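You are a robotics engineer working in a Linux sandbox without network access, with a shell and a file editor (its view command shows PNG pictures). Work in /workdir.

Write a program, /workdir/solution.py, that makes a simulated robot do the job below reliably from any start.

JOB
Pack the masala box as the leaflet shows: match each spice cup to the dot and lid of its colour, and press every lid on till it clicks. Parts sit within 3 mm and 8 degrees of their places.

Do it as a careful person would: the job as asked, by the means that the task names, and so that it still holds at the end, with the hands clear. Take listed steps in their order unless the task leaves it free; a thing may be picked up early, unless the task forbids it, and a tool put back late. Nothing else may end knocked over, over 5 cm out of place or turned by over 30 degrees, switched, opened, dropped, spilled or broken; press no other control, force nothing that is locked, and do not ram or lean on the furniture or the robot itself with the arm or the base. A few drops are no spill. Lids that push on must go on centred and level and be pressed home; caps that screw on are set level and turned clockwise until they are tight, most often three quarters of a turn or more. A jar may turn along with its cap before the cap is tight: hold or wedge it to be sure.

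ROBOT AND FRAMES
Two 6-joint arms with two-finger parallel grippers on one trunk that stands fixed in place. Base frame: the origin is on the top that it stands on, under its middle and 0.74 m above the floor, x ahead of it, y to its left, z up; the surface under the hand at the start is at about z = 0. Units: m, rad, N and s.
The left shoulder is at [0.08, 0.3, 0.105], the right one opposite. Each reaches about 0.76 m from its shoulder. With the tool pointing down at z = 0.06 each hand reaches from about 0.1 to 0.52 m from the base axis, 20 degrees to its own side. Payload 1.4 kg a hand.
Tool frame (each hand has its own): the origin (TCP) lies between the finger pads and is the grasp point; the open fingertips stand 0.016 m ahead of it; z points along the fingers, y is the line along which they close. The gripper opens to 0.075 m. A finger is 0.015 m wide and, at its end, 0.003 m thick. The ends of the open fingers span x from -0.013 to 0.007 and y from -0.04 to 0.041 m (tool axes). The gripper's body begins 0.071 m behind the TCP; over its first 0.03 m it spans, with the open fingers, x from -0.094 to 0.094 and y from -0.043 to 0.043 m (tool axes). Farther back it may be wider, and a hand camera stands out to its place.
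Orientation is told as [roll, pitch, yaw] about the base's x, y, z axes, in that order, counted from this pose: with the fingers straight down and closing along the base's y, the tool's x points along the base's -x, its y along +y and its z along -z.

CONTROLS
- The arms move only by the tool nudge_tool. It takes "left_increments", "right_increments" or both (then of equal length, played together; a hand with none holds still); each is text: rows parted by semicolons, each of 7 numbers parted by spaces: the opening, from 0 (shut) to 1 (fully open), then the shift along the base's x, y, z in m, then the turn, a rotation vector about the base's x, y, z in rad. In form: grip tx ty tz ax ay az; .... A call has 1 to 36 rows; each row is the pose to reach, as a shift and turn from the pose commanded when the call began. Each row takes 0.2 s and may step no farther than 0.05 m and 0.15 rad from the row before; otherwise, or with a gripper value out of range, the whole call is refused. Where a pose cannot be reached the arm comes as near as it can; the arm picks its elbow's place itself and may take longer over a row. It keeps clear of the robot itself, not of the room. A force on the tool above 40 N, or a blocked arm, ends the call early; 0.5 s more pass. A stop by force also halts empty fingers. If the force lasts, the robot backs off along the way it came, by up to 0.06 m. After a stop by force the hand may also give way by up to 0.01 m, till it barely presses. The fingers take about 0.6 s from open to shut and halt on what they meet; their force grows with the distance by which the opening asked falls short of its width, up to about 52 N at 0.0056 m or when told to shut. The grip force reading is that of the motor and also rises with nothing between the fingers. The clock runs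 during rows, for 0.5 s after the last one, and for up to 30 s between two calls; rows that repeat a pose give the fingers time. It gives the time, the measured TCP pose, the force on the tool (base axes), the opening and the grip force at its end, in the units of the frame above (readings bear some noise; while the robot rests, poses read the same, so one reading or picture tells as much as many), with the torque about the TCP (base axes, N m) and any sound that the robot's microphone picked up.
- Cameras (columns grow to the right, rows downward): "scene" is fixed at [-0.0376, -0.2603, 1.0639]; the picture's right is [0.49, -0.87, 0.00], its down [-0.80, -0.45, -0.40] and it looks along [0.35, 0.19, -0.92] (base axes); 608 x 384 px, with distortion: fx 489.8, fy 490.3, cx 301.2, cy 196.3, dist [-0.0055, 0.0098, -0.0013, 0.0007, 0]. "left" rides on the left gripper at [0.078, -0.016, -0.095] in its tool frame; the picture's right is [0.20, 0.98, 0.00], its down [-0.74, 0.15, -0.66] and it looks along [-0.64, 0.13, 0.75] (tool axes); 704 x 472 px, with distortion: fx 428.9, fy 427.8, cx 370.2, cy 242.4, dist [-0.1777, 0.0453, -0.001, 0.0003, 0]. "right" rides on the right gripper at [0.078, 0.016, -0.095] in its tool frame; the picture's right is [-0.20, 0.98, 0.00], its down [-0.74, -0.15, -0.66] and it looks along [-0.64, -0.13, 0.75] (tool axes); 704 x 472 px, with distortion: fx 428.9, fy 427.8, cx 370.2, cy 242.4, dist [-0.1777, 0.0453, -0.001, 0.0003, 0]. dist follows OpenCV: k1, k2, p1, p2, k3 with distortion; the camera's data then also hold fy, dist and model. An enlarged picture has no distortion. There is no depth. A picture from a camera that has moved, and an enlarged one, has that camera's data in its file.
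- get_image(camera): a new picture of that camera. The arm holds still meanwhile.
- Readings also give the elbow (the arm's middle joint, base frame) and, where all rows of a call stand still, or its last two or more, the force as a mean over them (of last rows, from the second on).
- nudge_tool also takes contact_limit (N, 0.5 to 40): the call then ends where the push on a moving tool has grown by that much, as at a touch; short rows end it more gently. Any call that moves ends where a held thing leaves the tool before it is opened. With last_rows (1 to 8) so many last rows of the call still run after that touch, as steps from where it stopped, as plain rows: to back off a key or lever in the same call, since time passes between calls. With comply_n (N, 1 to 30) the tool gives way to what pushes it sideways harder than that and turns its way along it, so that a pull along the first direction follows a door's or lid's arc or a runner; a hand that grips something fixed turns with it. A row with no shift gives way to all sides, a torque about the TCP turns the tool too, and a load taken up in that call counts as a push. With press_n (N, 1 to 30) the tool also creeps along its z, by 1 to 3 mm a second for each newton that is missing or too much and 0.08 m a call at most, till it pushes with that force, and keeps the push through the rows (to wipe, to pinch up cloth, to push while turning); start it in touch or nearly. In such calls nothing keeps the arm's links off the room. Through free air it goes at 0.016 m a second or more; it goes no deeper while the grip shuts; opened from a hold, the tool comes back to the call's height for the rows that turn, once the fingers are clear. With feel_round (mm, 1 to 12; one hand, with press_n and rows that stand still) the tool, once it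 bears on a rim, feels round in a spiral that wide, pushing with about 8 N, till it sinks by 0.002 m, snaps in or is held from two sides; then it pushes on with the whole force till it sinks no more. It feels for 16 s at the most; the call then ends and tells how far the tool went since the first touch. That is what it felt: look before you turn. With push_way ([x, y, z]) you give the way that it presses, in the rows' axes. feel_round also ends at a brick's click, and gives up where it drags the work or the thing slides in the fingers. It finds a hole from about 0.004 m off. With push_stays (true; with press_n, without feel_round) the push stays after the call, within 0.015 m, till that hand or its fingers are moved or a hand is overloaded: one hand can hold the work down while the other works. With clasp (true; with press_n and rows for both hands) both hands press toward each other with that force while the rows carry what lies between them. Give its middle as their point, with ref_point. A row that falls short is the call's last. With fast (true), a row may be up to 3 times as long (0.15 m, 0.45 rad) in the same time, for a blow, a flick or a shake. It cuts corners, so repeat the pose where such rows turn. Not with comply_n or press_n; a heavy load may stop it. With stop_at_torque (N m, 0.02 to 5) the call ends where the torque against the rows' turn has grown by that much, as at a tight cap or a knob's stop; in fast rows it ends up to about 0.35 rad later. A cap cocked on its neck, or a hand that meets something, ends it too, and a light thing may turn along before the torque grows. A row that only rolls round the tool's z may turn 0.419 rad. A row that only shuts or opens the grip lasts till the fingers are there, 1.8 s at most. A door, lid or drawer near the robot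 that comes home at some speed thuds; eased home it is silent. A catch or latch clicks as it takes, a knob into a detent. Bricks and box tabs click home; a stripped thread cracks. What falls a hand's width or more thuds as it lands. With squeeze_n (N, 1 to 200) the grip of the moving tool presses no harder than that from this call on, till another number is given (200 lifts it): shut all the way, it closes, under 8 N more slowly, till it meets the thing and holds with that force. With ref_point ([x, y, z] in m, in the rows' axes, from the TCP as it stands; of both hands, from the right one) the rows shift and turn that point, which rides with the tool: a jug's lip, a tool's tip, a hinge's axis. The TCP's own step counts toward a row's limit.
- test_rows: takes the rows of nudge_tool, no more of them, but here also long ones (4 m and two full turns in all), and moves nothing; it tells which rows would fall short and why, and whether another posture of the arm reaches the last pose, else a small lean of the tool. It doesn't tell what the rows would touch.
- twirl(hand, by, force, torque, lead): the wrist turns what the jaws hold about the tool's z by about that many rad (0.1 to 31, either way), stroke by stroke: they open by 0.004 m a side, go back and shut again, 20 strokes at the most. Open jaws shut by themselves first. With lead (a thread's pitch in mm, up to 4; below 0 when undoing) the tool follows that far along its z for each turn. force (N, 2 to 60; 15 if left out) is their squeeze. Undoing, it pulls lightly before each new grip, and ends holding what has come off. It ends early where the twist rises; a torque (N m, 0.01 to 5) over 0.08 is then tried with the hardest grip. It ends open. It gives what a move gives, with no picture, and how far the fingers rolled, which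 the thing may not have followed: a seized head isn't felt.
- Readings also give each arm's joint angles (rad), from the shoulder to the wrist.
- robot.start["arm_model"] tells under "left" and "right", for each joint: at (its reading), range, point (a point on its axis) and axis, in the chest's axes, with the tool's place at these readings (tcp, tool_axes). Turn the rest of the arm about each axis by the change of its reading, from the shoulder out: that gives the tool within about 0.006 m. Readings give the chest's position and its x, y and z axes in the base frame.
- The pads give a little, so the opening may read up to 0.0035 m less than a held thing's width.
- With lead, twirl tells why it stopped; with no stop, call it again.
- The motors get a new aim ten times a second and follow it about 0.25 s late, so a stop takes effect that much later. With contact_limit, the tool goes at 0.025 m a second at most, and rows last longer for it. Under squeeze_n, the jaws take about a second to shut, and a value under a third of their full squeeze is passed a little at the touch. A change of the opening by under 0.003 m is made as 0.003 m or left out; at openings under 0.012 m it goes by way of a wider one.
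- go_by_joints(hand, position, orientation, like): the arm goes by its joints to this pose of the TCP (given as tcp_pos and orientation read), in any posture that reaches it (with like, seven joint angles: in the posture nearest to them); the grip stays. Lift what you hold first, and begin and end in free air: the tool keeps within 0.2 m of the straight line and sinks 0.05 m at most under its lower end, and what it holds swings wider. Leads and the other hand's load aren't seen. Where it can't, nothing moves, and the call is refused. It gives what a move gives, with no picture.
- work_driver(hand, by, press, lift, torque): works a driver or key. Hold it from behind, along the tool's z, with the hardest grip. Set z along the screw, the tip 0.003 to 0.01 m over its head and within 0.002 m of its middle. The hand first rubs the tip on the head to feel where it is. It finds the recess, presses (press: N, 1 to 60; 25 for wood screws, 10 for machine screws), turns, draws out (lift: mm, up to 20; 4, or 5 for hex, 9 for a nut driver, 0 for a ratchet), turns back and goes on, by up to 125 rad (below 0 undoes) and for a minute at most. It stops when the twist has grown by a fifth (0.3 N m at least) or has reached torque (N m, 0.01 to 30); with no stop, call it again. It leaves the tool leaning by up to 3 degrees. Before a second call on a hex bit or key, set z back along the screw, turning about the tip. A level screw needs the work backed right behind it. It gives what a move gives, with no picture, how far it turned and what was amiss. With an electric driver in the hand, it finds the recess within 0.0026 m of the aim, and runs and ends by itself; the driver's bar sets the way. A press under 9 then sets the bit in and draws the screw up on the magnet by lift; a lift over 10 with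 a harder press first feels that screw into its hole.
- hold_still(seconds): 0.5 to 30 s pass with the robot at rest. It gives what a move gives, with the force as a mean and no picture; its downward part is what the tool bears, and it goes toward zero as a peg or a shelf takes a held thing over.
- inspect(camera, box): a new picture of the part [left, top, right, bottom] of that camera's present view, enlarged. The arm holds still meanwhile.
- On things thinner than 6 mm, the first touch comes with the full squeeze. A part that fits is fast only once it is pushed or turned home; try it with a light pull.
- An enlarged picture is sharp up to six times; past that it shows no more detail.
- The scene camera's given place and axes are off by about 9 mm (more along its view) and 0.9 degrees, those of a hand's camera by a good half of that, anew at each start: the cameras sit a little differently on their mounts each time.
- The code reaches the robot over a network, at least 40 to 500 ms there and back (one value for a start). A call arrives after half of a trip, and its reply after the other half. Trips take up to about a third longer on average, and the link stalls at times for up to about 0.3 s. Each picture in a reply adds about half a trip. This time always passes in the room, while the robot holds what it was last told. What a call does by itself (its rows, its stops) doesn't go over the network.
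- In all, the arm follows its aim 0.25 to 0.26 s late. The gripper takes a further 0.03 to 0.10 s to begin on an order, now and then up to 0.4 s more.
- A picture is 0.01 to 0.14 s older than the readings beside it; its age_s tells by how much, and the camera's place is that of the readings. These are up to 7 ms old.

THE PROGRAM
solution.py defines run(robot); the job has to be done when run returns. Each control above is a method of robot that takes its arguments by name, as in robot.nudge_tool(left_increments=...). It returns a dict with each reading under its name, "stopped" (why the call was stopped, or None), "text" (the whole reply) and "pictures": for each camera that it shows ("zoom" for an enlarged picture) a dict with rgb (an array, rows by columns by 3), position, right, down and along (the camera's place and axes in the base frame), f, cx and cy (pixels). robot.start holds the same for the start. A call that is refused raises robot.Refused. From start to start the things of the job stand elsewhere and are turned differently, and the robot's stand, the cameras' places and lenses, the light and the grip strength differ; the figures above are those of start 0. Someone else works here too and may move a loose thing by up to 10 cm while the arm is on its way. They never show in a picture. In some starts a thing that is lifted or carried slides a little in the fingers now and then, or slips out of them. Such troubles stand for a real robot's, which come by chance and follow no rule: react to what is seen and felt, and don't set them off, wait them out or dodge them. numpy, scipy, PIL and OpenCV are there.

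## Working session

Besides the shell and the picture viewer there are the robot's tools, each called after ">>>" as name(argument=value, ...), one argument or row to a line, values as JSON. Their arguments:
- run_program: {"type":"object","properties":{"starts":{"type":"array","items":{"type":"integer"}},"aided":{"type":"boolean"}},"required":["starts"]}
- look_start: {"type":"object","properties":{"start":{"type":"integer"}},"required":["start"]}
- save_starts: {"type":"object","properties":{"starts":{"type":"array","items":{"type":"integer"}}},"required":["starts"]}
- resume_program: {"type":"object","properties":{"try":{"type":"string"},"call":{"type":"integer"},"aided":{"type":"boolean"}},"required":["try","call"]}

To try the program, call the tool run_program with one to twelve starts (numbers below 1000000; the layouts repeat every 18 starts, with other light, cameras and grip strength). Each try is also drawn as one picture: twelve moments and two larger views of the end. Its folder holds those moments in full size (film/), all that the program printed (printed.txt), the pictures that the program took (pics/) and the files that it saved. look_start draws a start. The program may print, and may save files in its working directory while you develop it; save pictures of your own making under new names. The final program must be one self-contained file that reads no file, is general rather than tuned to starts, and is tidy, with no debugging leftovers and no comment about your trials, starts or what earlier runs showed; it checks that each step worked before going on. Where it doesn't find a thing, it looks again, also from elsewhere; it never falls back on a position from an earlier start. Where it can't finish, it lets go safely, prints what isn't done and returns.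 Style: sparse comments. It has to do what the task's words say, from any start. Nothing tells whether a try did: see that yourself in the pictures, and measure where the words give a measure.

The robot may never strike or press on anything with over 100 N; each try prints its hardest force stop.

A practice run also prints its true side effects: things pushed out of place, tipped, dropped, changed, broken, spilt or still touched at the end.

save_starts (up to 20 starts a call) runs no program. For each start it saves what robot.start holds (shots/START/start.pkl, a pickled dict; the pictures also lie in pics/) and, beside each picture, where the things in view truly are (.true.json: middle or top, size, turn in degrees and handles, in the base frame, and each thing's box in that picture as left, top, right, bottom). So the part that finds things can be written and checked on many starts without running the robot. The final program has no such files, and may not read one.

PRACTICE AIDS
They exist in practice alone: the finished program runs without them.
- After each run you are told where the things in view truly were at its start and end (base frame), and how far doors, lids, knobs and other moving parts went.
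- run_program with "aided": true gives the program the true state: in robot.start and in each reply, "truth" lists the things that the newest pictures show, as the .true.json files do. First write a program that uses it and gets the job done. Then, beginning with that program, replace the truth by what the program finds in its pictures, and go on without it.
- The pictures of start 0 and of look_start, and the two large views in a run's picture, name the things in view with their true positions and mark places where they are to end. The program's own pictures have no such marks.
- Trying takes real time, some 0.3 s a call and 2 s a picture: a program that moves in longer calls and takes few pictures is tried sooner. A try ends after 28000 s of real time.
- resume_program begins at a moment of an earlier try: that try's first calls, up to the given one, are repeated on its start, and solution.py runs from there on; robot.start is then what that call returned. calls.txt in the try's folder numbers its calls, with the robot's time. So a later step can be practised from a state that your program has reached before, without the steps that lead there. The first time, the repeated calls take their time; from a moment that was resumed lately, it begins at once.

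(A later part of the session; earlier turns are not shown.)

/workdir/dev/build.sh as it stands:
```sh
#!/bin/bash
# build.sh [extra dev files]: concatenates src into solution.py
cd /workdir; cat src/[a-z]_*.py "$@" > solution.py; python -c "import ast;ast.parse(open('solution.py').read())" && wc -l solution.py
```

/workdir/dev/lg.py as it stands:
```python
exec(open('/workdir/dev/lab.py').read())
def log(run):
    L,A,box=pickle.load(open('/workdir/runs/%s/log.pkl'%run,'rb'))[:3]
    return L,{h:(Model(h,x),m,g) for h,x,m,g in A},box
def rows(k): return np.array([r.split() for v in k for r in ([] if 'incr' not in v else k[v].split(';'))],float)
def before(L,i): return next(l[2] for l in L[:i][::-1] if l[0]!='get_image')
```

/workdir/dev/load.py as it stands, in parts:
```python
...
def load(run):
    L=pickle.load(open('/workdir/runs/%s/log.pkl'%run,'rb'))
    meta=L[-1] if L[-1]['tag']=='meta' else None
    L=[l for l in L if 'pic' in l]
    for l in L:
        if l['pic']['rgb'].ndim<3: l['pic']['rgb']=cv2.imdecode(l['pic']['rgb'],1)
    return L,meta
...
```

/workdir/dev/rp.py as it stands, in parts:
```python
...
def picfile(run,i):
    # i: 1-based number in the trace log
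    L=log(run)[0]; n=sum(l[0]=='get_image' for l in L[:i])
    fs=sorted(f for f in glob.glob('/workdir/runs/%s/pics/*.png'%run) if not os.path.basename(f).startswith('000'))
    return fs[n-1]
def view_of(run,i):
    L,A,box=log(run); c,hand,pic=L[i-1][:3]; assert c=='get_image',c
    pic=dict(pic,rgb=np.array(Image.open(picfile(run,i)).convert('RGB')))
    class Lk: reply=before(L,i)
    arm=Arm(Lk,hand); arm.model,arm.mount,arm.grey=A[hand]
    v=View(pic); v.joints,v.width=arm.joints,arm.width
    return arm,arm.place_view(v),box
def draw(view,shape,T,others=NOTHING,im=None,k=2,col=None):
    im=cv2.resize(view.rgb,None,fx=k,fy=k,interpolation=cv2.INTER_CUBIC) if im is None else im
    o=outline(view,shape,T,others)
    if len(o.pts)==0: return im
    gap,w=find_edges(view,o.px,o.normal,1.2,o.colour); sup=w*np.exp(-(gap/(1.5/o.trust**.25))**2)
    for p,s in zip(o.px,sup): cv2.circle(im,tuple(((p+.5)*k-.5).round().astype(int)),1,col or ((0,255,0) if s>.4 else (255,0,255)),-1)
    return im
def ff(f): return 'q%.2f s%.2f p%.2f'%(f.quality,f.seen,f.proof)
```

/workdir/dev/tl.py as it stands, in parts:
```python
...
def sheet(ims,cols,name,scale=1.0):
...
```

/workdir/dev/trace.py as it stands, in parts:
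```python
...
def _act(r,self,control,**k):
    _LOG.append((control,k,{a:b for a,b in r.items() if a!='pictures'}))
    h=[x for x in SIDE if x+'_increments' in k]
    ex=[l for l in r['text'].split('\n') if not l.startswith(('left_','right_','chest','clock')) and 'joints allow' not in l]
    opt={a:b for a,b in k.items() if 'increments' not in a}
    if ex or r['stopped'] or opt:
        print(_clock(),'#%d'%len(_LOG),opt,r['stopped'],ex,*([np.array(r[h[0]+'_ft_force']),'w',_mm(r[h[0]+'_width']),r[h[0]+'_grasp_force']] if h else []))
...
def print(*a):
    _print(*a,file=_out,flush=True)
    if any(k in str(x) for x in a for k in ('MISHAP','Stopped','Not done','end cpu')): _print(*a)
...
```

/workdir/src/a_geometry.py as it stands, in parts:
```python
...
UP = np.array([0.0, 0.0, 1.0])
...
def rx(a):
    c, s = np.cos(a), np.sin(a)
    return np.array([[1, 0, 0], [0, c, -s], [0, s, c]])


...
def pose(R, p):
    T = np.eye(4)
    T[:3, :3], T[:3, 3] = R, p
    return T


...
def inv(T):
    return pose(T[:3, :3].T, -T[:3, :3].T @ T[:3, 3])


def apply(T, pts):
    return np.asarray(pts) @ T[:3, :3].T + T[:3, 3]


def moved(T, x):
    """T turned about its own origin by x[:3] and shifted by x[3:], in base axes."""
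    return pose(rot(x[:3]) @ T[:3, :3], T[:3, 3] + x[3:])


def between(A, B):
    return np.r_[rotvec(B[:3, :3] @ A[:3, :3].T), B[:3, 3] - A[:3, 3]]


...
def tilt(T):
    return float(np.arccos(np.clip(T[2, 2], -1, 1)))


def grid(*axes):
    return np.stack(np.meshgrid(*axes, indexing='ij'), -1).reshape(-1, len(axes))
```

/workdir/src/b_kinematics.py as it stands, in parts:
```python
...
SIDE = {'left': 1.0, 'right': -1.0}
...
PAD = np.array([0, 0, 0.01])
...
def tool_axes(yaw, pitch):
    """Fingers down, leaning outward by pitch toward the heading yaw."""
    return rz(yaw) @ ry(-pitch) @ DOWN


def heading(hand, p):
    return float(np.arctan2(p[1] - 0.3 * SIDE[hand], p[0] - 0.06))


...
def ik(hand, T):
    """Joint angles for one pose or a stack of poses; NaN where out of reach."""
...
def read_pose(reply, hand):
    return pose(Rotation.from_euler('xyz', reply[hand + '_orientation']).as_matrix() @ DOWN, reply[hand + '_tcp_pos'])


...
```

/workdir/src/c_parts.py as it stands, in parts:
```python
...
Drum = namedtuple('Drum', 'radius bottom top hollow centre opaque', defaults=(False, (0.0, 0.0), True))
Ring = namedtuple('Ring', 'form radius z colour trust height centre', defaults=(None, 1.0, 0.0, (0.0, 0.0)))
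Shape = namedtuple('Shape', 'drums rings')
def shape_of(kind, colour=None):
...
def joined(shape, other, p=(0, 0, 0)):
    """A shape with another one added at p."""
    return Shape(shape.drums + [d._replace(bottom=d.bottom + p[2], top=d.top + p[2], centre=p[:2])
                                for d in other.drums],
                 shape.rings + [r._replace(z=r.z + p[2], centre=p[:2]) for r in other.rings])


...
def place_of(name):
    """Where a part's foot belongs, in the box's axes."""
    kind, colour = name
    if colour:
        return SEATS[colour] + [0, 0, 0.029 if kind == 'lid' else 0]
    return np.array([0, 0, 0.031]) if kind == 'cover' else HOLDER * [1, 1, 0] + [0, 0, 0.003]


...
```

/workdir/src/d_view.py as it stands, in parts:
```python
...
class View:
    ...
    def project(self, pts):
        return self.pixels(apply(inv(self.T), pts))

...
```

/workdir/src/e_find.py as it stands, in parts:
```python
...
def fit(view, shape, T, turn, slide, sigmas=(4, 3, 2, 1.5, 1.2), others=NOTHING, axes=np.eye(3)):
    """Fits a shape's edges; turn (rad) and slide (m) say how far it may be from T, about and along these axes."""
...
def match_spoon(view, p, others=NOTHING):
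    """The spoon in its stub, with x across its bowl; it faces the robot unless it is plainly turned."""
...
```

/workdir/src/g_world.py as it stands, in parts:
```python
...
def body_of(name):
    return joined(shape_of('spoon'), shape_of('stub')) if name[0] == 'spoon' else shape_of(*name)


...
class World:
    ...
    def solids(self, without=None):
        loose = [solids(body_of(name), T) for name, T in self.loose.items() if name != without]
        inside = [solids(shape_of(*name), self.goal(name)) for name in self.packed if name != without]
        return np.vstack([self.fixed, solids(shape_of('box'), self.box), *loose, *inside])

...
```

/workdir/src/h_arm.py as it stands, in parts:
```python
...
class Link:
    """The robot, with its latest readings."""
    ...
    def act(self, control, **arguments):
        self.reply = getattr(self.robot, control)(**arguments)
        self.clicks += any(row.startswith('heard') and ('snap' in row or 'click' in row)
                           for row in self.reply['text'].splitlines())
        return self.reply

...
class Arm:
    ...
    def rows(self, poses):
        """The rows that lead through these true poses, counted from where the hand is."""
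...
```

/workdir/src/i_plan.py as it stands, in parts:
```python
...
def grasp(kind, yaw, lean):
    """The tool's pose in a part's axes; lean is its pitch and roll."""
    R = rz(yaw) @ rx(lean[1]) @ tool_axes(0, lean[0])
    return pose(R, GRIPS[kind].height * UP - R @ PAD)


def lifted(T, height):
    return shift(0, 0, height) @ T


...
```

```bash
cd /workdir && cat > tmp/a.py <<'E'
exec(open('dev/rp.py').read())
import matplotlib; matplotlib.use('Agg'); import matplotlib.pyplot as plt
runs=['012_start8','013_start15','013_start2','013_start3','013_start0']
fig,ax=plt.subplots(2,4,figsize=(16,8))
for run,col in zip(runs,'rgbkm'):
    L,A,box=log(run); last={}; pts=[]; big=[]
    for i,l in enumerate(L):
        if l[0]=='get_image' or i==0: continue
        k=l[1]; hand=[h for h in SIDE if h+'_increments' in k][0]; r=rows(k)
        A0,B0=read_pose(before(L,i),hand),read_pose(l[2],hand)
        Q=np.array([ik(hand,A0)]+[ik(hand,moved(A0,np.r_[x[4:],x[1:4]])) for x in r]); q1=ik(hand,B0)
        if len(k)==1 and abs(r[:,1:]).max()>1e-4:
            if len(r)==1 and hand in last: pts.append((Q[-1]-Q[0],q1-Q[0],np.sign(last[hand])==np.sign(Q[-1]-Q[0])))
            elif hand in last and 1<len(r)<8: big.append((Q[-1]-Q[-2],q1-Q[-1],np.sign(last[hand])==np.sign(Q[-1]-Q[-2])))
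            last[hand]=Q[-1]-Q[-2]
        else: last.pop(hand,None)
    P=np.array(pts,float); B=np.array(big,float)
    for j in range(4):
        for same,mk in ((1,'.'),(0,'x')):
            m=P[:,2,j]==same; ax[0,j].plot(P[m,0,j]*1e3,P[m,1,j]*1e3,col+mk,ms=5)
            m=B[:,2,j]==same; ax[1,j].plot(B[m,0,j]*1e3,B[m,1,j]*1e3,col+mk,ms=5)
        ax[0,j].axis([-20,20,-32,32]); ax[0,j].plot([-20,20],[-20,20],'c'); ax[0,j].grid(); ax[1,j].axis([-70,70,-25,25]); ax[1,j].grid()
plt.tight_layout(); plt.savefig('tmp/a.png',dpi=85)
E
python tmp/a.py 2>&1 | tail -3
```

```text
    import matplotlib; matplotlib.use('Agg'); import matplotlib.pyplot as plt
    ^^^^^^^^^^^^^^^^^
ModuleNotFoundError: No module named 'matplotlib'
```

View /workdir/tmp/a.png

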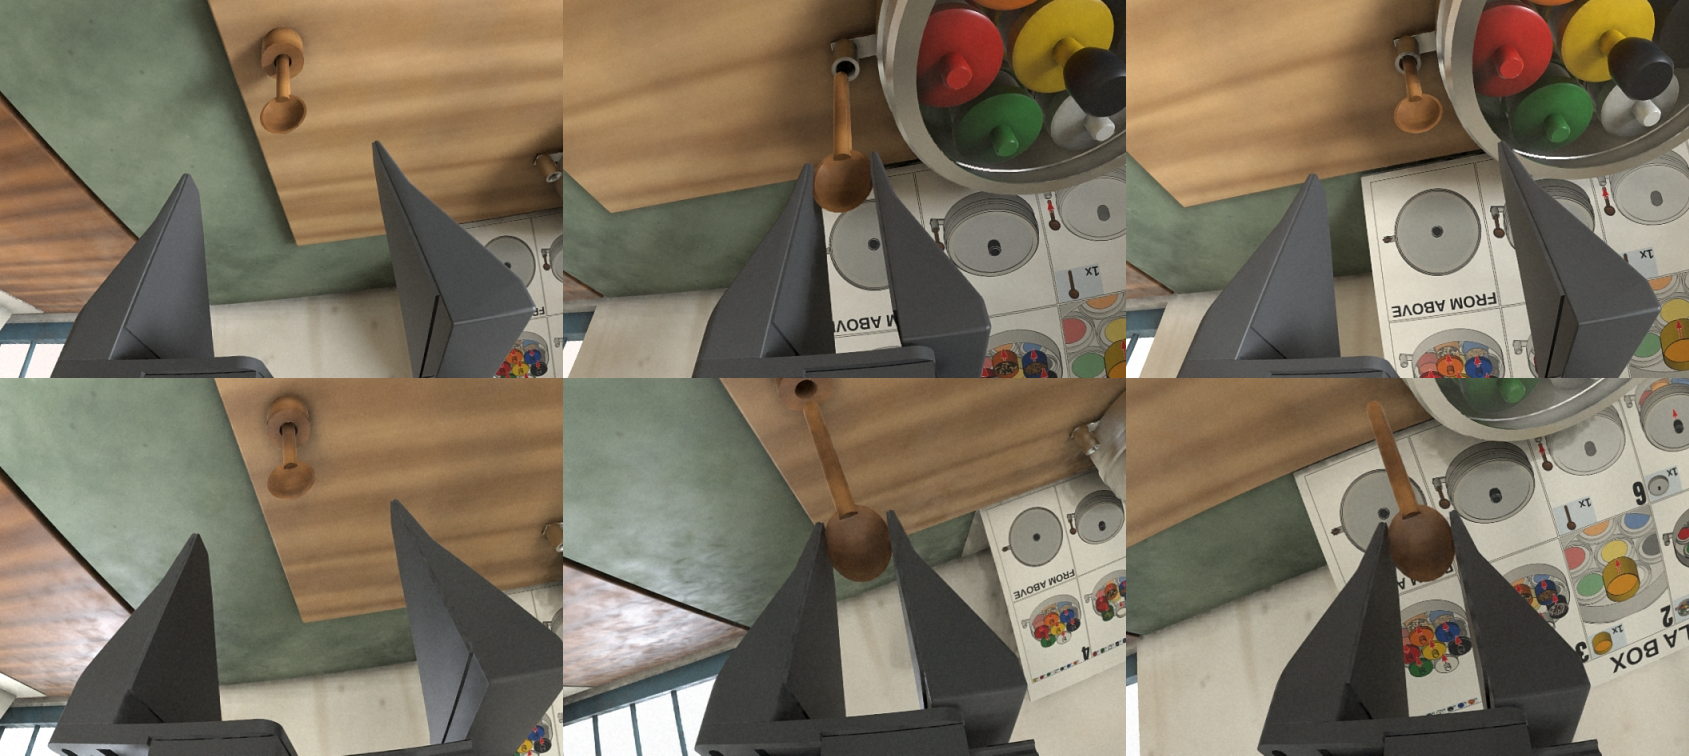

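```bash
cd /workdir && cat > dev/plot.py <<'E'
class Ax:
    def __init__(s,lim,w=330,h=330,title=''):
        s.lim,s.w,s.h=lim,w,h; s.im=np.full((h,w,3),255,np.uint8); cv2.rectangle(s.im,(0,0),(w-1,h-1),(0,0,0))
        s.line([lim[0],lim[1]],[0,0],(170,170,170)); s.line([0,0],[lim[2],lim[3]],(170,170,170)); cv2.putText(s.im,title+str(lim),(3,12),0,.4,(0,0,0))
    def px(s,x,y): return int((x-s.lim[0])/(s.lim[1]-s.lim[0])*s.w),int((s.lim[3]-y)/(s.lim[3]-s.lim[2])*s.h)
    def line(s,xs,ys,c): 
        for a,b in zip(zip(xs,ys),list(zip(xs,ys))[1:]): cv2.line(s.im,s.px(*a),s.px(*b),c)
    def dots(s,xs,ys,c,fill=True):
        for x,y in zip(xs,ys): cv2.circle(s.im,s.px(x,y),2 if fill else 3,c,-1 if fill else 1)
COL=[(220,0,0),(0,160,0),(0,0,220),(0,0,0),(200,0,200),(0,170,170),(220,140,0)]
E
python - <<'E'
s=open('/workdir/tmp/a.py').read()
s=s.replace("import matplotlib; matplotlib.use('Agg'); import matplotlib.pyplot as plt","exec(open('dev/plot.py').read())")
s=s.replace("fig,ax=plt.subplots(2,4,figsize=(16,8))","ax=np.array([[Ax([-20,20,-32,32]) for j in range(4)],[Ax([-70,70,-25,25]) for j in range(4)]])")
s=s.replace("'rgbkm'","COL").replace(".plot(P[m,0,j]*1e3,P[m,1,j]*1e3,col+mk,ms=5)",".dots(P[m,0,j]*1e3,P[m,1,j]*1e3,col,same)").replace(".plot(B[m,0,j]*1e3,B[m,1,j]*1e3,col+mk,ms=5)",".dots(B[m,0,j]*1e3,B[m,1,j]*1e3,col,same)")
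s=s[:s.index("        ax[0,j].axis")]+"        ax[0,j].line([-20,20],[-20,20],(0,200,200))\nsheet([a.im for a in ax.ravel()],4,'a')\n"
open('/workdir/tmp/a.py','w').write(s)
E
python tmp/a.py 2>&1 | tail -3
```

```text
(no output)
```

View /workdir/tmp/a.png

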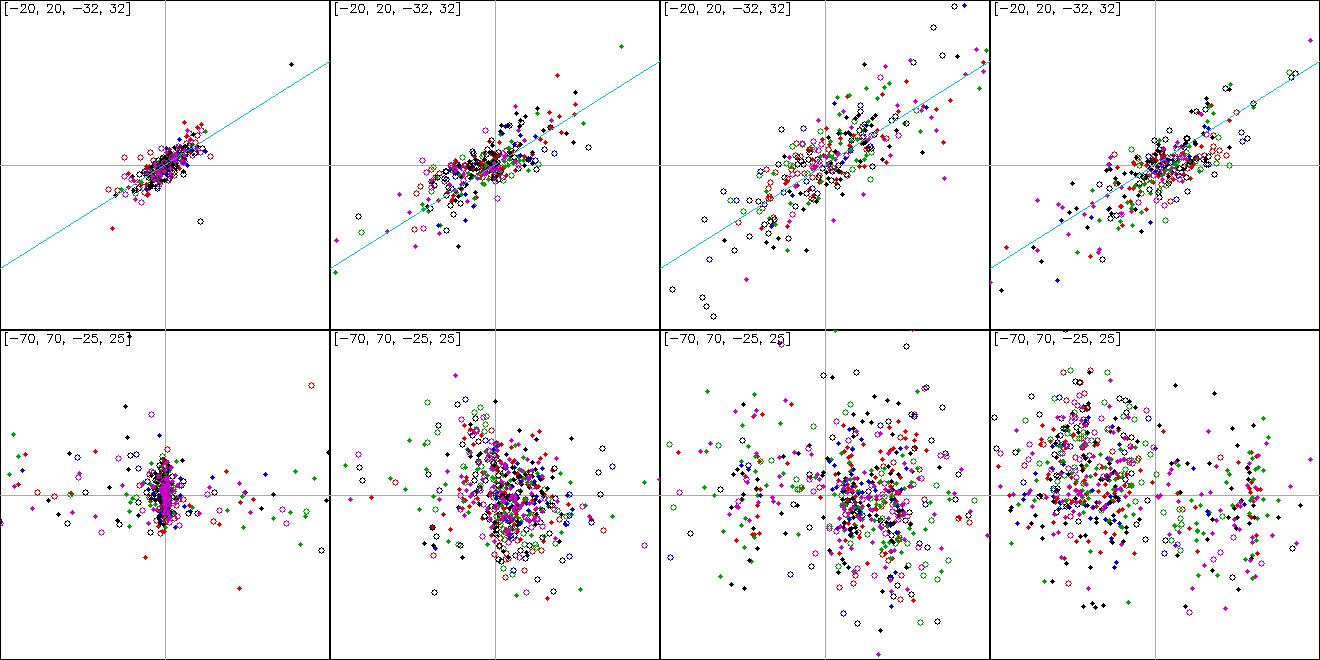

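```bash
cd /workdir && cat > tmp/a.py <<'E'
exec(open('dev/rp.py').read())
np.set_printoptions(precision=1,suppress=True,linewidth=170)
run='013_start3'; L,A,box=log(run)
st=pickle.load(open('shots/3/start.pkl','rb')); C={h:read_pose(st,h) for h in SIDE}
for i,l in enumerate(L[:125]):
    if l[0]=='get_image': continue
    k=l[1]; hand=[h for h in SIDE if h+'_increments' in k][0]; r=rows(k)
    C0=C[hand]; C[hand]=moved(C0,np.r_[r[-1,4:],r[-1,1:4]]); B=read_pose(l[2],hand)
    if i>=26 and (i<48 or i>98 and i<118): print(i+1,hand[0],len(r),'dq',(ik(hand,C[hand])-ik(hand,C0))[1:4]*1e3,'q-cmd',(ik(hand,B)-ik(hand,C[hand]))[1:4]*1e3,'p-cmd',(B-C[hand])[:3,3]*1e3,'t %.2f'%(l[2]['clock']-before(L,i)['clock']))
E
python tmp/a.py 2>&1
```

```text
27 r 6 dq [20.5 -5.7 27.5] q-cmd [ -7.8   9.8 -11.1] p-cmd [-0.5 -0.9 -0.5] t 30.90
28 l 13 dq [ 497.6 -315.3 -394.3] q-cmd [-12.   20.3  -4.6] p-cmd [-3.4  1.4 -0.8] t 3.20
30 l 3 dq [ 48.   47.7 -99.3] q-cmd [-3.   0.5  4.6] p-cmd [-1.   0.5  0.9] t 2.60
31 l 3 dq [ 31.2  32.8 -62.6] q-cmd [-0.4 -4.3  7.4] p-cmd [-0.5  0.2  1.1] t 1.20
32 l 2 dq [0. 0. 0.] q-cmd [ 1.7 -2.7  1.6] p-cmd [ 0.4  0.3 -0. ] t 2.00
33 l 3 dq [-15.8 -51.5  68.8] q-cmd [ 2.1  6.  -5.1] p-cmd [-0.4  0.3 -2.5] t 1.20
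35 l 10 dq [ 192.1 -516.6  338. ] q-cmd [-5.7  6.5 -3.7] p-cmd [1.  1.6 0.9] t 3.00
37 l 2 dq [ -31.7  129.9 -101.9] q-cmd [2.3 2.8 8.9] p-cmd [-1.4  2.5 -2.3] t 1.20
39 l 5 dq [ -25.5  176.9 -178.2] q-cmd [ 3.  -1.4  9.2] p-cmd [-1.4  1.4 -1.4] t 1.90
40 l 1 dq [0.  2.5 0.6] q-cmd [1.1 5.2 2.2] p-cmd [-1.6  1.  -2.2] t 0.70
41 l 1 dq [ 1.9 -6.7  7. ] q-cmd [1.1 1.  0.5] p-cmd [ 0.   0.7 -0.8] t 0.90
42 l 1 dq [-0.   4.3  1.6] q-cmd [-1.2  7.1 -3.2] p-cmd [-0.2  1.1 -1.4] t 0.70
43 l 1 dq [ 2.4 -6.1  3.8] q-cmd [-2.2  2.7 -2.9] p-cmd [0.7 0.6 0.3] t 0.80
44 l 5 dq [   8.8 -173.6  164.9] q-cmd [  3.8 -10.6   4.5] p-cmd [ 1.  -0.5  1.2] t 1.60
46 l 8 dq [-710.3  923.8 -204.7] q-cmd [ 0.2 -2.3 12. ] p-cmd [-1.5  1.7  0. ] t 2.50
48 l 5 dq [  34.6  156.8 -204.1] q-cmd [ 1.8 -6.3 12.9] p-cmd [-0.9  0.8  0.6] t 1.80
100 r 3 dq [  20.4  100.1 -120.9] q-cmd [-4.7  2.8 -0.4] p-cmd [ 0.2 -0.5  1.4] t 2.30
101 r 4 dq [ 19.2  51.1 -70.5] q-cmd [-3.2  0.7  2.9] p-cmd [-0.6 -0.5  1.2] t 1.40
102 r 2 dq [ 0. -0.  0.] q-cmd [ 1.2 -3.2  4.2] p-cmd [-0.9  0.1  0.2] t 2.00
103 r 3 dq [ -2.1 -72.   69.6] q-cmd [  3.9   8.1 -11.3] p-cmd [ 0.1  0.8 -3.8] t 1.30
105 r 11 dq [-184.5   98.6  170.5] q-cmd [ 10.4 -14.    6.3] p-cmd [ 1.7 -0.3 -0.7] t 3.00
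107 r 3 dq [ -14.1  115.8 -101.5] q-cmd [ 7.2 -6.6  4.3] p-cmd [ 0.4 -0.3 -1.3] t 1.50
109 r 5 dq [  -2.5  148.6 -153.1] q-cmd [-2.5  7.6 -1.7] p-cmd [-1.  -1.4 -0.9] t 1.80
110 r 1 dq [  9.8 -14.5   6.2] q-cmd [ 1.6 -5.4  2.9] p-cmd [ 1.3 -0.9  0.7] t 0.80
111 r 1 dq [-4.1 13.1 -4.7] q-cmd [-1.6  8.2 -2.1] p-cmd [-0.5 -2.2 -1.4] t 1.00
112 r 1 dq [  3.3 -13.6   5. ] q-cmd [ 3.3 -7.5  3.3] p-cmd [ 1.8 -0.9  0.5] t 0.80
113 r 1 dq [-5.  15.6 -5.4] q-cmd [-1.4  7.6 -1.7] p-cmd [-0.2 -2.3 -1.4] t 0.80
114 r 5 dq [  -0.7 -157.6  158.5] q-cmd [ -5.6  17.8 -14.9] p-cmd [ 0.5 -1.1 -2.2] t 1.60
116 r 8 dq [-570.3  697.5 -170.4] q-cmd [ 6.5 -2.   0.2] p-cmd [ 0.6  0.  -1.3] t 2.50
118 r 5 dq [  16.8  179.2 -204.5] q-cmd [ 2.3 -5.2  9.2] p-cmd [ 0.1 -1.5  0.6] t 1.80
```

```bash
cd /workdir && cat > dev/x_settle.py <<'E'

import pickle
def run(robot):
    link=Link(robot); rng=np.random.default_rng(1); out=[]
    arms=[Arm(link,h) for h in SIDE]; C={a.hand:read_pose(link.reply,a.hand) for a in arms}
    def go(Ts,**k):
        kw={}
        n=max(len(line(C[h],Ts[h],k.get('step',.03),.12)) for h in Ts) if 'n' not in k else k['n']
        for h,T in Ts.items():
            x=between(C[h],T); rows=[x*(i+1)/n for i in range(n)]+[x]*k.get('dwell',0)
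            kw[h+'_increments']='; '.join(' '.join('%.5f'%v for v in (1,*r[3:],*r[:3])) for r in rows); C[h]=T
        link.act('nudge_tool',**kw)
        return {h:read_pose(link.reply,h) for h in Ts}
    for trial in range(24):
        G={h:pose(tool_axes(heading(h,p)+rng.uniform(-.5,.5),rng.uniform(.2,.45)),p) for h in SIDE for p in [np.array([rng.uniform(.33,.45),SIDE[h]*rng.uniform(.2,.35),.125])]}
        go({h:lifted(T,.035) for h,T in G.items()})
        mode=trial%4
        P=go(G,step=.008 if mode!=3 else .004); seq=[P]
        for k in range(5):
            if mode==0: P=go(dict(C),n=1)
            elif mode==1: P=go(dict(C),n=5)
            elif mode==2: P=go({h:moved(C[h],.5*between(P[h],G[h])) for h in SIDE},n=1)
            else: P=go({h:moved(C[h],.5*between(P[h],G[h])) for h in SIDE},n=4)
            seq.append(P)
        out.append((mode,[[between(G[h],P[h]) for P in seq] for h in SIDE]))
    pickle.dump(out,open('out.pkl','wb'))
E
dev/build.sh dev/x_settle.py
```

```text
1521 solution.py
```

>>> run_program(
  starts=[3,0],
)

```text
start 3: the program ran to its end; ended at 220 s after 168 calls; force stops 0; side effects: none; picture: runs/014_start3/film.png
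truly, at the start (base frame, m): turmeric cup middle [0.495, 0.15, 0.03], turned -90.0 degrees; chilli cup middle [0.204, 0.387, 0.025], turned 92.0 degrees; fennel cup middle [0.549, 0.316, 0.027], turned -167.0 degrees; salt cup middle [0.4, 0.15, 0.03], turned -90.0 degrees; mustard cup middle [0.285, 0.379, 0.03], turned -77.0 degrees; cumin cup middle [0.408, 0.375, 0.03], turned -87.0 degrees; coriander cup middle [0.4, 0.24, 0.03], turned -90.0 degrees; spice spoon middle [0.271, -0.38, 0.059], turned -90.0 degrees; spice cup lid middle [0.265, -0.02, 0.025], turned -90.0 degrees; spice cup lid middle [0.206, 0.181, 0.021], turned 60.0 degrees; spice cup lid middle [0.244, -0.258, 0.025], turned 78.0 degrees; spice cup lid middle [0.21, -0.39, 0.022], turned -18.0 degrees; spice cup lid middle [0.374, -0.208, 0.025], turned -79.0 degrees; spice cup lid middle [0.305, 0.236, 0.025], turned -95.0 degrees; spice cup lid middle [0.207, 0.089, 0.021], turned -10.0 degrees; masala box lid middle [0.409, -0.399, 0.042], turned 94.0 degrees
truly, at the end (base frame, m): turmeric cup middle [0.495, 0.15, 0.03], turned -90.0 degrees; chilli cup middle [0.204, 0.387, 0.025], turned 92.0 degrees; fennel cup middle [0.549, 0.316, 0.027], turned -167.0 degrees; salt cup middle [0.4, 0.15, 0.03], turned -90.0 degrees; mustard cup middle [0.285, 0.379, 0.03], turned -77.0 degrees; cumin cup middle [0.408, 0.375, 0.03], turned -87.0 degrees; coriander cup middle [0.4, 0.24, 0.03], turned -90.0 degrees; spice spoon middle [0.271, -0.38, 0.059], turned -90.0 degrees; spice cup lid middle [0.265, -0.02, 0.025], turned -90.0 degrees; spice cup lid middle [0.206, 0.181, 0.021], turned 60.0 degrees; spice cup lid middle [0.244, -0.258, 0.025], turned 78.0 degrees; spice cup lid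 middle [0.21, -0.39, 0.022], turned -18.0 degrees; spice cup lid middle [0.374, -0.208, 0.025], turned -79.0 degrees; spice cup lid middle [0.305, 0.236, 0.025], turned -95.0 degrees; spice cup lid middle [0.207, 0.089, 0.021], turned -10.0 degrees; masala box lid middle [0.409, -0.399, 0.042], turned 94.0 degrees

start 0: the program ran to its end; ended at 225 s after 168 calls; force stops 0; side effects: none; picture: runs/014_start0/film.png
truly, at the start (base frame, m): turmeric cup middle [0.495, 0.119, 0.03], turned -111.0 degrees; chilli cup middle [0.354, 0.342, 0.026], turned 5.0 degrees; fennel cup middle [0.303, 0.238, 0.03], turned 50.0 degrees; salt cup middle [0.402, 0.075, 0.03], turned 14.0 degrees; mustard cup middle [0.534, 0.294, 0.03], turned -78.0 degrees; cumin cup middle [0.486, 0.22, 0.03], turned 98.0 degrees; coriander cup middle [0.205, 0.335, 0.025], turned 128.0 degrees; spice spoon middle [0.271, -0.43, 0.059], turned -90.0 degrees; spice cup lid middle [0.265, -0.07, 0.025], turned -90.0 degrees; spice cup lid middle [0.223, 0.141, 0.025], turned -78.0 degrees; spice cup lid middle [0.26, -0.21, 0.025], turned -131.0 degrees; spice cup lid middle [0.214, -0.405, 0.024], turned -172.0 degrees; spice cup lid middle [0.32, 0.093, 0.025], turned -172.0 degrees; spice cup lid middle [0.214, 0.237, 0.024], turned 101.0 degrees; spice cup lid middle [0.265, 0.018, 0.025], turned -90.0 degrees; masala box lid middle [0.428, -0.35, 0.042], turned -90.0 degrees
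truly, at the end (base frame, m): turmeric cup middle [0.495, 0.119, 0.03], turned -111.0 degrees; chilli cup middle [0.354, 0.342, 0.026], turned 5.0 degrees; fennel cup middle [0.303, 0.238, 0.03], turned 50.0 degrees; salt cup middle [0.402, 0.075, 0.03], turned 14.0 degrees; mustard cup middle [0.534, 0.294, 0.03], turned -78.0 degrees; cumin cup middle [0.486, 0.22, 0.03], turned 98.0 degrees; coriander cup middle [0.205, 0.335, 0.025], turned 128.0 degrees; spice spoon middle [0.271, -0.43, 0.059], turned -90.0 degrees; spice cup lid middle [0.265, -0.07, 0.025], turned -90.0 degrees; spice cup lid middle [0.223, 0.141, 0.025], turned -78.0 degrees; spice cup lid middle [0.26, -0.21, 0.025], turned -131.0 degrees; spice cup lid middle [0.214, -0.405, 0.024], turned -172.0 degrees; spice cup lid middle [0.32, 0.093, 0.025], turned -172.0 degrees; spice cup lid middle [0.214, 0.237, 0.024], turned 101.0 degrees; spice cup lid middle [0.265, 0.018, 0.025], turned -90.0 degrees; masala box lid middle [0.428, -0.35, 0.042], turned -90.0 degrees
```

```bash
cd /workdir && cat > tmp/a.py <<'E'
exec(open('dev/rp.py').read())
for run in ('014_start3','014_start0'):
    out=pickle.load(open('runs/%s/out.pkl'%run,'rb'))
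    for mode in range(4):
        E=np.array([x for m,x in out if m==mode]).reshape(-1,6,6)*1e3
        print(run,mode,'xy',np.sqrt((E[...,3:5]**2).sum(-1).mean(0)),'z',np.sqrt((E[...,5]**2).mean(0)),'mean',E[:,-2:,3:].mean((0,1)),'rot',np.sqrt((E[:,[0,-1],:3]**2).sum(-1).mean(0)))
E
python tmp/a.py
```

```text
014_start3 0 xy [0.96 1.04 1.07 1.09 1.11 1.12] z [0.67 0.71 0.71 0.69 0.7  0.7 ] mean [-0.79  0.12 -0.26] rot [7.69 8.01]
014_start3 1 xy [1.1  1.13 1.16 1.17 1.2  1.21] z [0.55 0.57 0.59 0.57 0.55 0.56] mean [-0.82  0.13 -0.22] rot [8.83 8.88]
014_start3 2 xy [1.07 0.87 0.79 0.4  0.44 0.57] z [0.8  0.68 0.53 0.46 0.66 0.68] mean [ 0.2   0.04 -0.11] rot [7.74 3.87]
014_start3 3 xy [1.09 0.77 0.71 0.63 0.87 0.71] z [0.73 0.52 0.44 0.44 0.65 0.53] mean [0.37 0.15 0.12] rot [9.03 4.05]
014_start0 0 xy [1.31 1.32 1.35 1.38 1.39 1.4 ] z [0.37 0.44 0.44 0.45 0.46 0.46] mean [-1.1   0.32 -0.31] rot [8.78 9.14]
014_start0 1 xy [1.2  1.27 1.31 1.34 1.34 1.37] z [0.44 0.7  0.71 0.71 0.69 0.68] mean [-1.2   0.05 -0.53] rot [8.58 8.78]
014_start0 2 xy [1.22 0.94 0.72 0.5  0.58 0.53] z [0.49 0.47 0.36 0.35 0.5  0.45] mean [ 0.07  0.08 -0.05] rot [7.96 3.96]
014_start0 3 xy [1.28 0.76 0.57 0.6  0.61 0.71] z [0.5  0.43 0.49 0.52 0.52 0.4 ] mean [ 0.29  0.11 -0.08] rot [8.22 3.87]
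```

```bash
cd /workdir && cat > tmp/a.py <<'E'
exec(open('dev/rp.py').read())
np.set_printoptions(precision=1,suppress=True,linewidth=170)
for run in ['012_start8','013_start15','013_start3','013_start0']:
    L,A,box=log(run); out=[]
    for i,l in enumerate(L):
        if l[0]!='get_image' and 'press_n' in l[1]:
            hand=[h for h in SIDE if h+'_increments' in l[1]][0]
            z=[read_pose(r,hand)[2,3]*1e3 for r in (before(L,i),l[2],L[i+1][2],L[i+2][2])]
            out.append([z[1]-z[0],l[2][hand+'_ft_force'][2],z[2]-z[1],L[i+1][2][hand+'_ft_force'][2],rows(L[i+2][1])[-1,3]*1e3-(z[3]-z[1])])
    print(run); print(np.array(out).T)
print(l[2]['text'] if 0 else [x for x in L if x[0]!='get_image' and 'press_n' in x[1]][0][2]['text'])
E
python tmp/a.py
```

```text
012_start8
[[-13.6 -15.1 -15.9 -15.3 -15.7 -14.9 -14.4]
 [ 26.   26.   26.6  26.3  26.6  26.2  25.5]
 [  0.1  -0.2  -0.6  -0.2  -0.2   0.1  -0.2]
 [ 25.9  27.5  26.6  26.   26.5  26.2  24.6]
 [ 12.   12.5  15.1  14.6  11.1   8.6   9.7]]
013_start15
[[-15.7 -15.3 -16.2 -16.6 -15.9 -20.  -15.2 -17.6]
 [ 27.1  26.8  26.6  28.2  26.6  26.8  26.4  26. ]
 [ -0.3   6.2   0.2   6.9   0.1   1.    6.6   4.3]
 [ 27.2   0.1  25.7   0.1  26.1  23.8   0.2  -0.4]
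 [ 12.3  11.9  14.4  15.7  13.7  12.8   9.6  12.4]]
013_start3
[[-15.  -16.9 -17.6 -17.  -15.5 -15.5 -15.1 -17.4]
 [ 26.9  25.5  26.2  26.1  27.1  27.   27.1  24.4]
 [ -0.1   0.3   0.4   0.1   6.7  -0.3  -0.1   2.7]
 [ 26.7  26.   26.3  24.4  -0.2  26.5  26.    7.1]
 [ 15.9  14.4  14.7  14.   16.   13.6  12.1   0.3]]
013_start0
[[-16.  -16.  -18.4 -16.3 -16.4 -15.6 -16.2 -17. ]
 [ 27.2  27.4  27.1  26.5  27.4  27.3  26.6  25.3]
 [  0.2   7.   -0.2   0.3   6.3   1.2  -0.4   5.2]
 [ 26.8  -0.1  26.4  25.2   4.1  26.3  26.    0.2]
 [ 13.3  12.5  15.7  15.1  16.7  14.4  10.8  14. ]]
clock: 382.2
left_tcp_pos: [0.2582, 0.4792, 0.17]
left_orientation: [0.019, -0.199, 0.673]
left_ft_force: [0.6, -0.2, -0.4]
left_mean force: [0.2, 0.32, 0.06]
left_ft_torque: [0.04, 0.02, -0.04]
left_width: 0.057
left_grasp_force: 0.0
left_joint angles: [-0.721, -0.021, 0.0, 1.653, 1.311, 1.581, -0.045]
left_elbow: [0.0711, 0.3091, 0.3689]
right_tcp_pos: [0.425, -0.069, 0.0673]
right_orientation: [0.033, -0.265, 0.543]
right_ft_force: [-1.4, -1.5, 27.2]
right_mean force: [-0.25, -0.81, 20.31]
right_ft_torque: [-0.14, 0.18, 0.01]
right_width: 0.0134
right_grasp_force: 34.0
right_joint angles: [0.552, 0.559, 0.0, 1.325, 0.993, 1.539, 0.009]
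right_elbow: [0.1958, -0.216, 0.3291]
right joints allow a turn about the tool's z of: [2.094, -2.094]
chest position: [0.0001, -0.0001, 0.1051]
chest axes: [[1.0, 0.0, 0.0004], [0.0, 1.0, -0.0001], [-0.0004, 0.0001, 1.0]]
heard: snap
```

```bash
cd /workdir && cat > tmp/a.py <<'E'
exec(open('dev/rp.py').read())
def crop(im,c,w,h,k):
    x,y=int(c[0]*k-w/2),int(c[1]*k-h/2); x=max(x,0); y=max(y,0); return im[y:y+h,x:x+w]
ims=[]
for run,i,p in (('013_start15',399,[.2738,-.5305,.0123]),('013_start0',405,[.261,-.432,.012]),('013_start0',411,[.261,-.433,.012])):
    arm,v,box=view_of(run,i); f=match_spoon(v,np.array(p)); print(ff(f),f.T[:3,3]*1e3)
    ims.append(crop(draw(v,body_of(('spoon',None)),f.T,k=4),v.project(apply(f.T,.055*UP)),340,700,4))
for run,i,lean in (('013_start15',408,[10,0]),('013_start0',418,[30,12])):
    arm,v,box=view_of(run,i); T=arm.T@inv(grasp('spoon',0,np.radians(lean)))
    ims.append(crop(draw(v,shape_of('spoon'),T,k=3),v.project(apply(T,.05*UP)),340,780,3))
sheet(ims,5,'a')
E
python tmp/a.py
```

```text
q0.48 s1.00 p0.37 [ 273.84 -530.5    12.34]
q0.29 s1.00 p-0.01 [ 262.28 -432.32   11.54]
q0.39 s0.87 p0.17 [ 260.94 -433.01   11.45]
```

View /workdir/tmp/a.png

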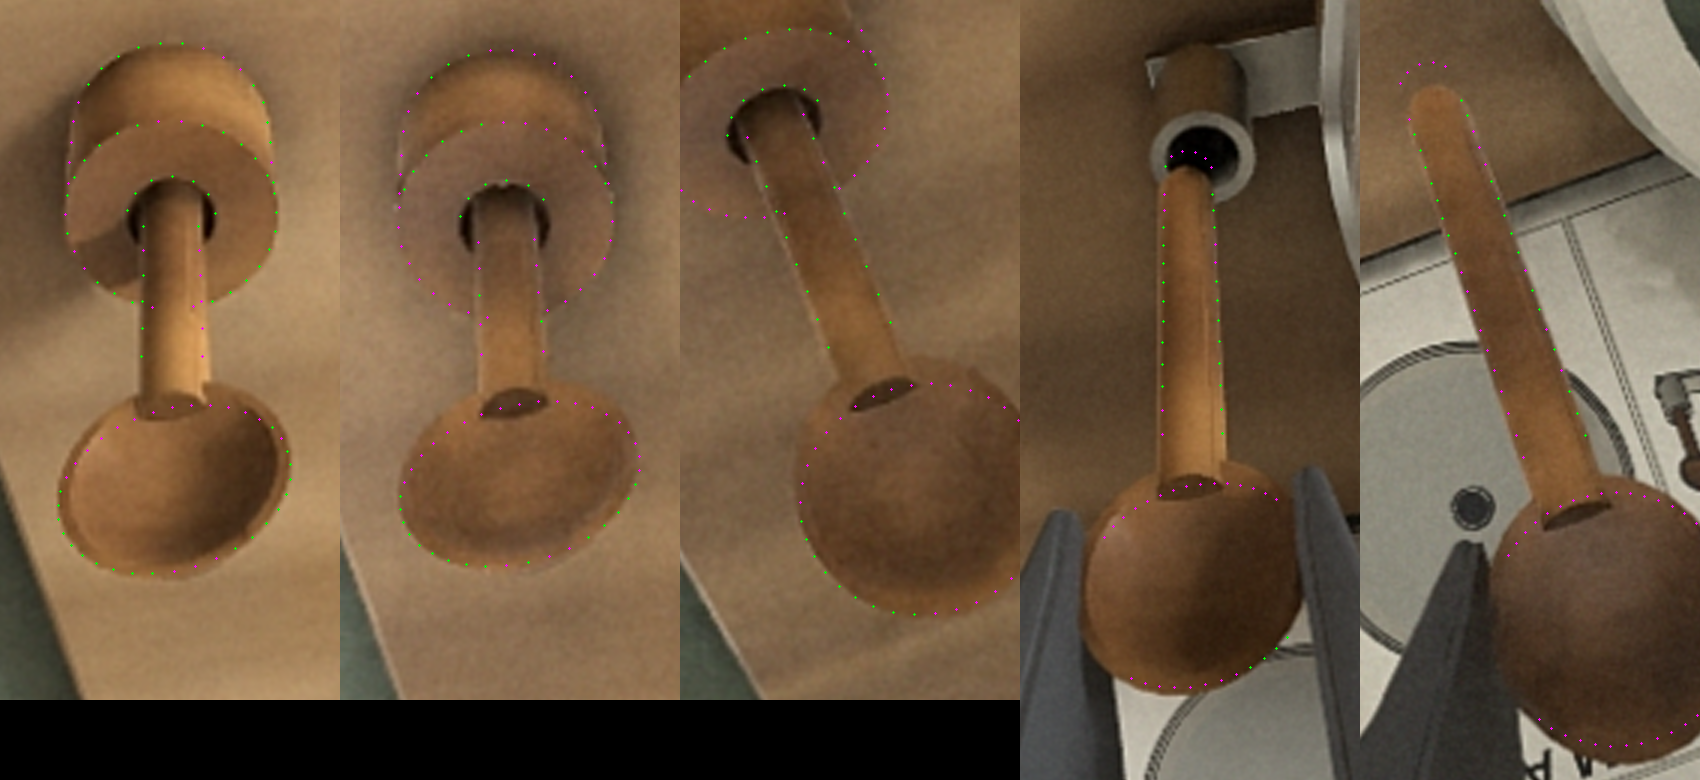

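```bash
cd /workdir && python - <<'E'
import json,glob
for f in glob.glob('shots/0/pics/*scene.true.json')+glob.glob('shots/3/pics/*.true.json'):
    d=json.load(open(f)); d=d if isinstance(d,list) else d.get('things',d)
    for t in d:
        if t['name'] in('spice spoon','masala box'): print(t)
E
cat > tmp/a.py <<'E'
exec(open('dev/rp.py').read())
def crop(im,c,w,h,k):
    x,y=int(c[0]-w/2),int(c[1]-h/2); x=max(x,0); y=max(y,0); return cv2.resize(im[y:y+h,x:x+w],None,fx=k,fy=k,interpolation=cv2.INTER_CUBIC)
ims=[]
for run,i,p in (('013_start15',418,[.4335,-.293,.06]),('013_start15',420,[.4335,-.293,.06]),('013_start15',422,[.4335,-.293,.06]),('013_start15',424,[.4335,-.293,.06]),('013_start15',463,[.4335,-.293,.06]),('013_start15',477,[.4335,-.293,.06])):
    try: arm,v,box=view_of(run,i)
    except AssertionError: continue
    ims.append(crop(v.rgb,v.project(np.array(p)),90,200,3))
sheet(ims,6,'a')
E
python tmp/a.py
```

```text
{'name': 'spice spoon', 'centre': [0.271, -0.43, 0.059], 'size': [0.025, 0.009, 0.094], 'yaw': -90.0, 'tilt': 0, 'foot_top_z': [0.012, 0.106], 'box': [434, 303, 451, 315]}
{'name': 'spice spoon', 'centre': [0.271, -0.38, 0.059], 'size': [0.025, 0.009, 0.094], 'yaw': -90.0, 'tilt': 0, 'foot_top_z': [0.012, 0.106], 'box': [344, 305, 352, 320]}
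{'name': 'spice spoon', 'centre': [0.271, -0.38, 0.059], 'size': [0.025, 0.009, 0.094], 'yaw': -90.0, 'tilt': 0, 'foot_top_z': [0.012, 0.106]}
{'name': 'spice spoon', 'centre': [0.271, -0.38, 0.059], 'size': [0.025, 0.009, 0.094], 'yaw': -90.0, 'tilt': 0, 'foot_top_z': [0.012, 0.106]}
```

View /workdir/tmp/a.png

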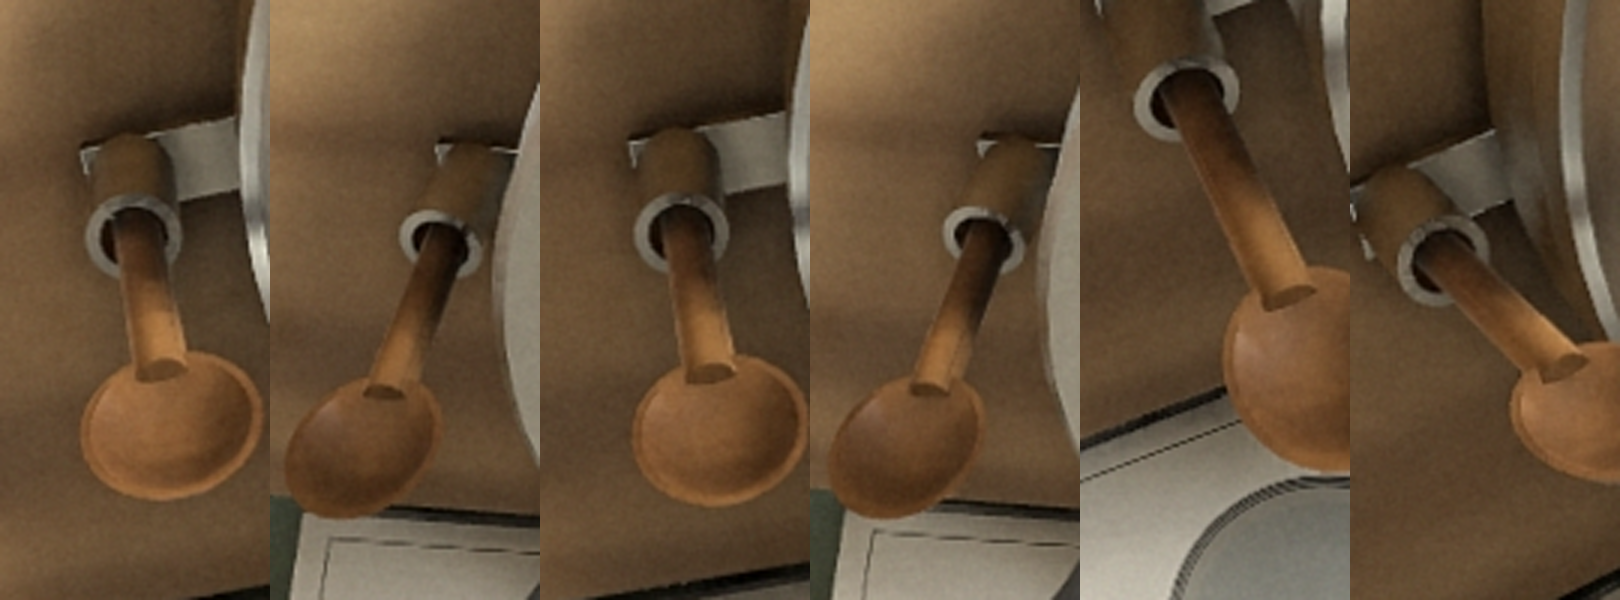

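```bash
cd /workdir && cat > tmp/a.py <<'E'
exec(open('dev/rp.py').read())
D=[]
for run,i,p in (('013_start15',399,[.2738,-.5305,.0123]),('013_start0',405,[.262,-.432,.012]),('013_start0',411,[.261,-.433,.012]),('013_start0',409,[.263,-.4314,.012])):
    arm,v,box=view_of(run,i); D.append(['stub',v,match_spoon(v,np.array(p)).T,arm.T])
for run,i,lean in (('013_start15',404,[10,0]),('013_start15',408,[10,0]),('013_start0',416,[30,12]),('013_start0',418,[30,12])):
    arm,v,box=view_of(run,i); D.append(['held',v,arm.T@inv(grasp('spoon',0,np.radians(lean))),arm.T])
for i in (418,420,463,477):
    arm,v,box=view_of('013_start15',i); D.append(['tube',v,box@pose(rx(-.11),place_of(('spoon',None))+[0,-.001,0]),arm.T])
P=dict(r=3.7,tip=0.5,rt=3.5,oz=79,oh=15,ow=12.5,ox=0,lens=66.5,hole=5.7,sr=13.5,sz=23.7)
def shp(P,stub):
    p={k:v/1e3 for k,v in P.items()}
    s=Shape([Drum(p['r'],0,p['lens']),Drum(0.0125,0.066,0.094,opaque=False)],[Ring('flanks',p['r'],0.003,'teak',1.0,0.058),Ring('near',p['rt'],p['tip'],'teak'),Ring('near',p['r'],p['lens']),Ring('oval',p['ow'],p['oz'],'teak',1.0,p['oh'],(p['ox'],0))])
    st=Shape([Drum(p['sr'],0,0.0235)],[Ring('far',p['sr'],p['sz'],'teak'),Ring('near',p['sr'],p['sz']),Ring('near',p['sr'],0.0005,'teak'),Ring('near',p['hole'],p['sz']),Ring('flanks',p['sr'],0,'teak',1.0,0.023)])
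    return joined(s,st) if stub else s
def one(P,d,sig=(2,1.5,1.2)):
    k,v,T,tool=d
    if k=='stub': return fit(v,shp(P,1),T,(0.02,0.02,0.02),(0.01,0.01,0.002),sig)
    if k=='held': return fit(v,shp(P,0),T,(0.02,0.05,0.02),(0.002,0.001,0.001),sig,axes=tool[:3,:3])
    return fit(v,shp(P,0),T,0.1,(0.004,0.004,0.001),sig,solids(shape_of('box'),box))
for d in D: d[2]=one(P,d,(6,4,3,2,1.5,1.2)).T
def score(P): return np.mean([one(P,d).quality for d in D])
best=score(P); print(best)
for step in (1,.5,.25):
  for rep in range(2):
    for k in P:
        for s in (1,-1):
            while True:
                Q=dict(P); Q[k]+=s*step*(.4 if k in('r','rt','ow','hole','sr') else 1); q=score(Q)
                if q>best+3e-4: P,best=Q,q
                else: break
    for d in D: d[2]=one(P,d).T
  print(round(best,3),{k:round(v,2) for k,v in P.items()})
for d in D:
    f=one(P,d); print(d[0],ff(f),'tilt %.1f'%np.degrees(tilt(f.T)),f.T[:3,3]*1e3,(apply(inv(d[3])@f.T,.079*UP)-PAD)*1e3 if d[0]=='held' else '')
def crop(im,c,w,h,k):
    x,y=int(c[0]*k-w/2),int(c[1]*k-h/2); x=max(x,0); y=max(y,0); return im[y:y+h,x:x+w]
sheet([crop(draw(d[1],shp(P,d[0]=='stub'),d[2],k=3),d[1].project(apply(d[2],.055*UP)),260,760,3) for d in [D[k] for k in (0,1,5,7,8,10)]],6,'a')
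E
python tmp/a.py
```

```text
0.4466498500264125
0.504 {'r': 3.7, 'tip': 0.5, 'rt': 3.5, 'oz': 79, 'oh': 17, 'ow': 12.5, 'ox': -1, 'lens': 67.5, 'hole': 5.7, 'sr': 13.5, 'sz': 23.7}
0.523 {'r': 3.7, 'tip': -1.0, 'rt': 2.9, 'oz': 79, 'oh': 16.5, 'ow': 12.7, 'ox': -1, 'lens': 67.5, 'hole': 5.7, 'sr': 13.7, 'sz': 23.2}
0.529 {'r': 3.8, 'tip': -1.0, 'rt': 2.9, 'oz': 79, 'oh': 16.5, 'ow': 12.6, 'ox': -1, 'lens': 67.5, 'hole': 5.7, 'sr': 13.7, 'sz': 23.2}
stub q0.58 s1.00 p0.58 tilt 0.6 [ 274.56 -530.66   11.27] 
stub q0.38 s1.00 p0.16 tilt 0.5 [ 263.16 -432.65   10.33] 
stub q0.47 s0.87 p0.33 tilt 0.7 [ 262.51 -433.08    9.93] 
stub q0.52 s1.00 p0.50 tilt 0.6 [ 264.06 -432.46   11.02] 
held q0.61 s0.71 p0.28 tilt 2.1 [ 274.77 -532.47   44.36] [ 0.86 -0.03 -1.59]
held q0.57 s0.71 p0.25 tilt 0.2 [ 434.07 -295.88   49.64] [ 0.29  0.02 -0.95]
held q0.51 s0.79 p0.22 tilt 2.2 [ 265.36 -433.13   43.7 ] [-0.9  -0.04 -0.56]
held q0.52 s0.78 p0.24 tilt 0.6 [ 427.93 -192.     92.05] [-0.63 -0.04 -0.92]
tube q0.54 s0.81 p0.24 tilt 3.5 [ 435.15 -294.14   14.89] 
tube q0.50 s0.76 p0.20 tilt 3.4 [ 435.53 -294.43   15.  ] 
tube q0.59 s0.77 p0.30 tilt 3.3 [ 435.08 -292.59   13.91] 
tube q0.55 s0.79 p0.25 tilt 4.4 [ 434.86 -294.12   13.86] 
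```

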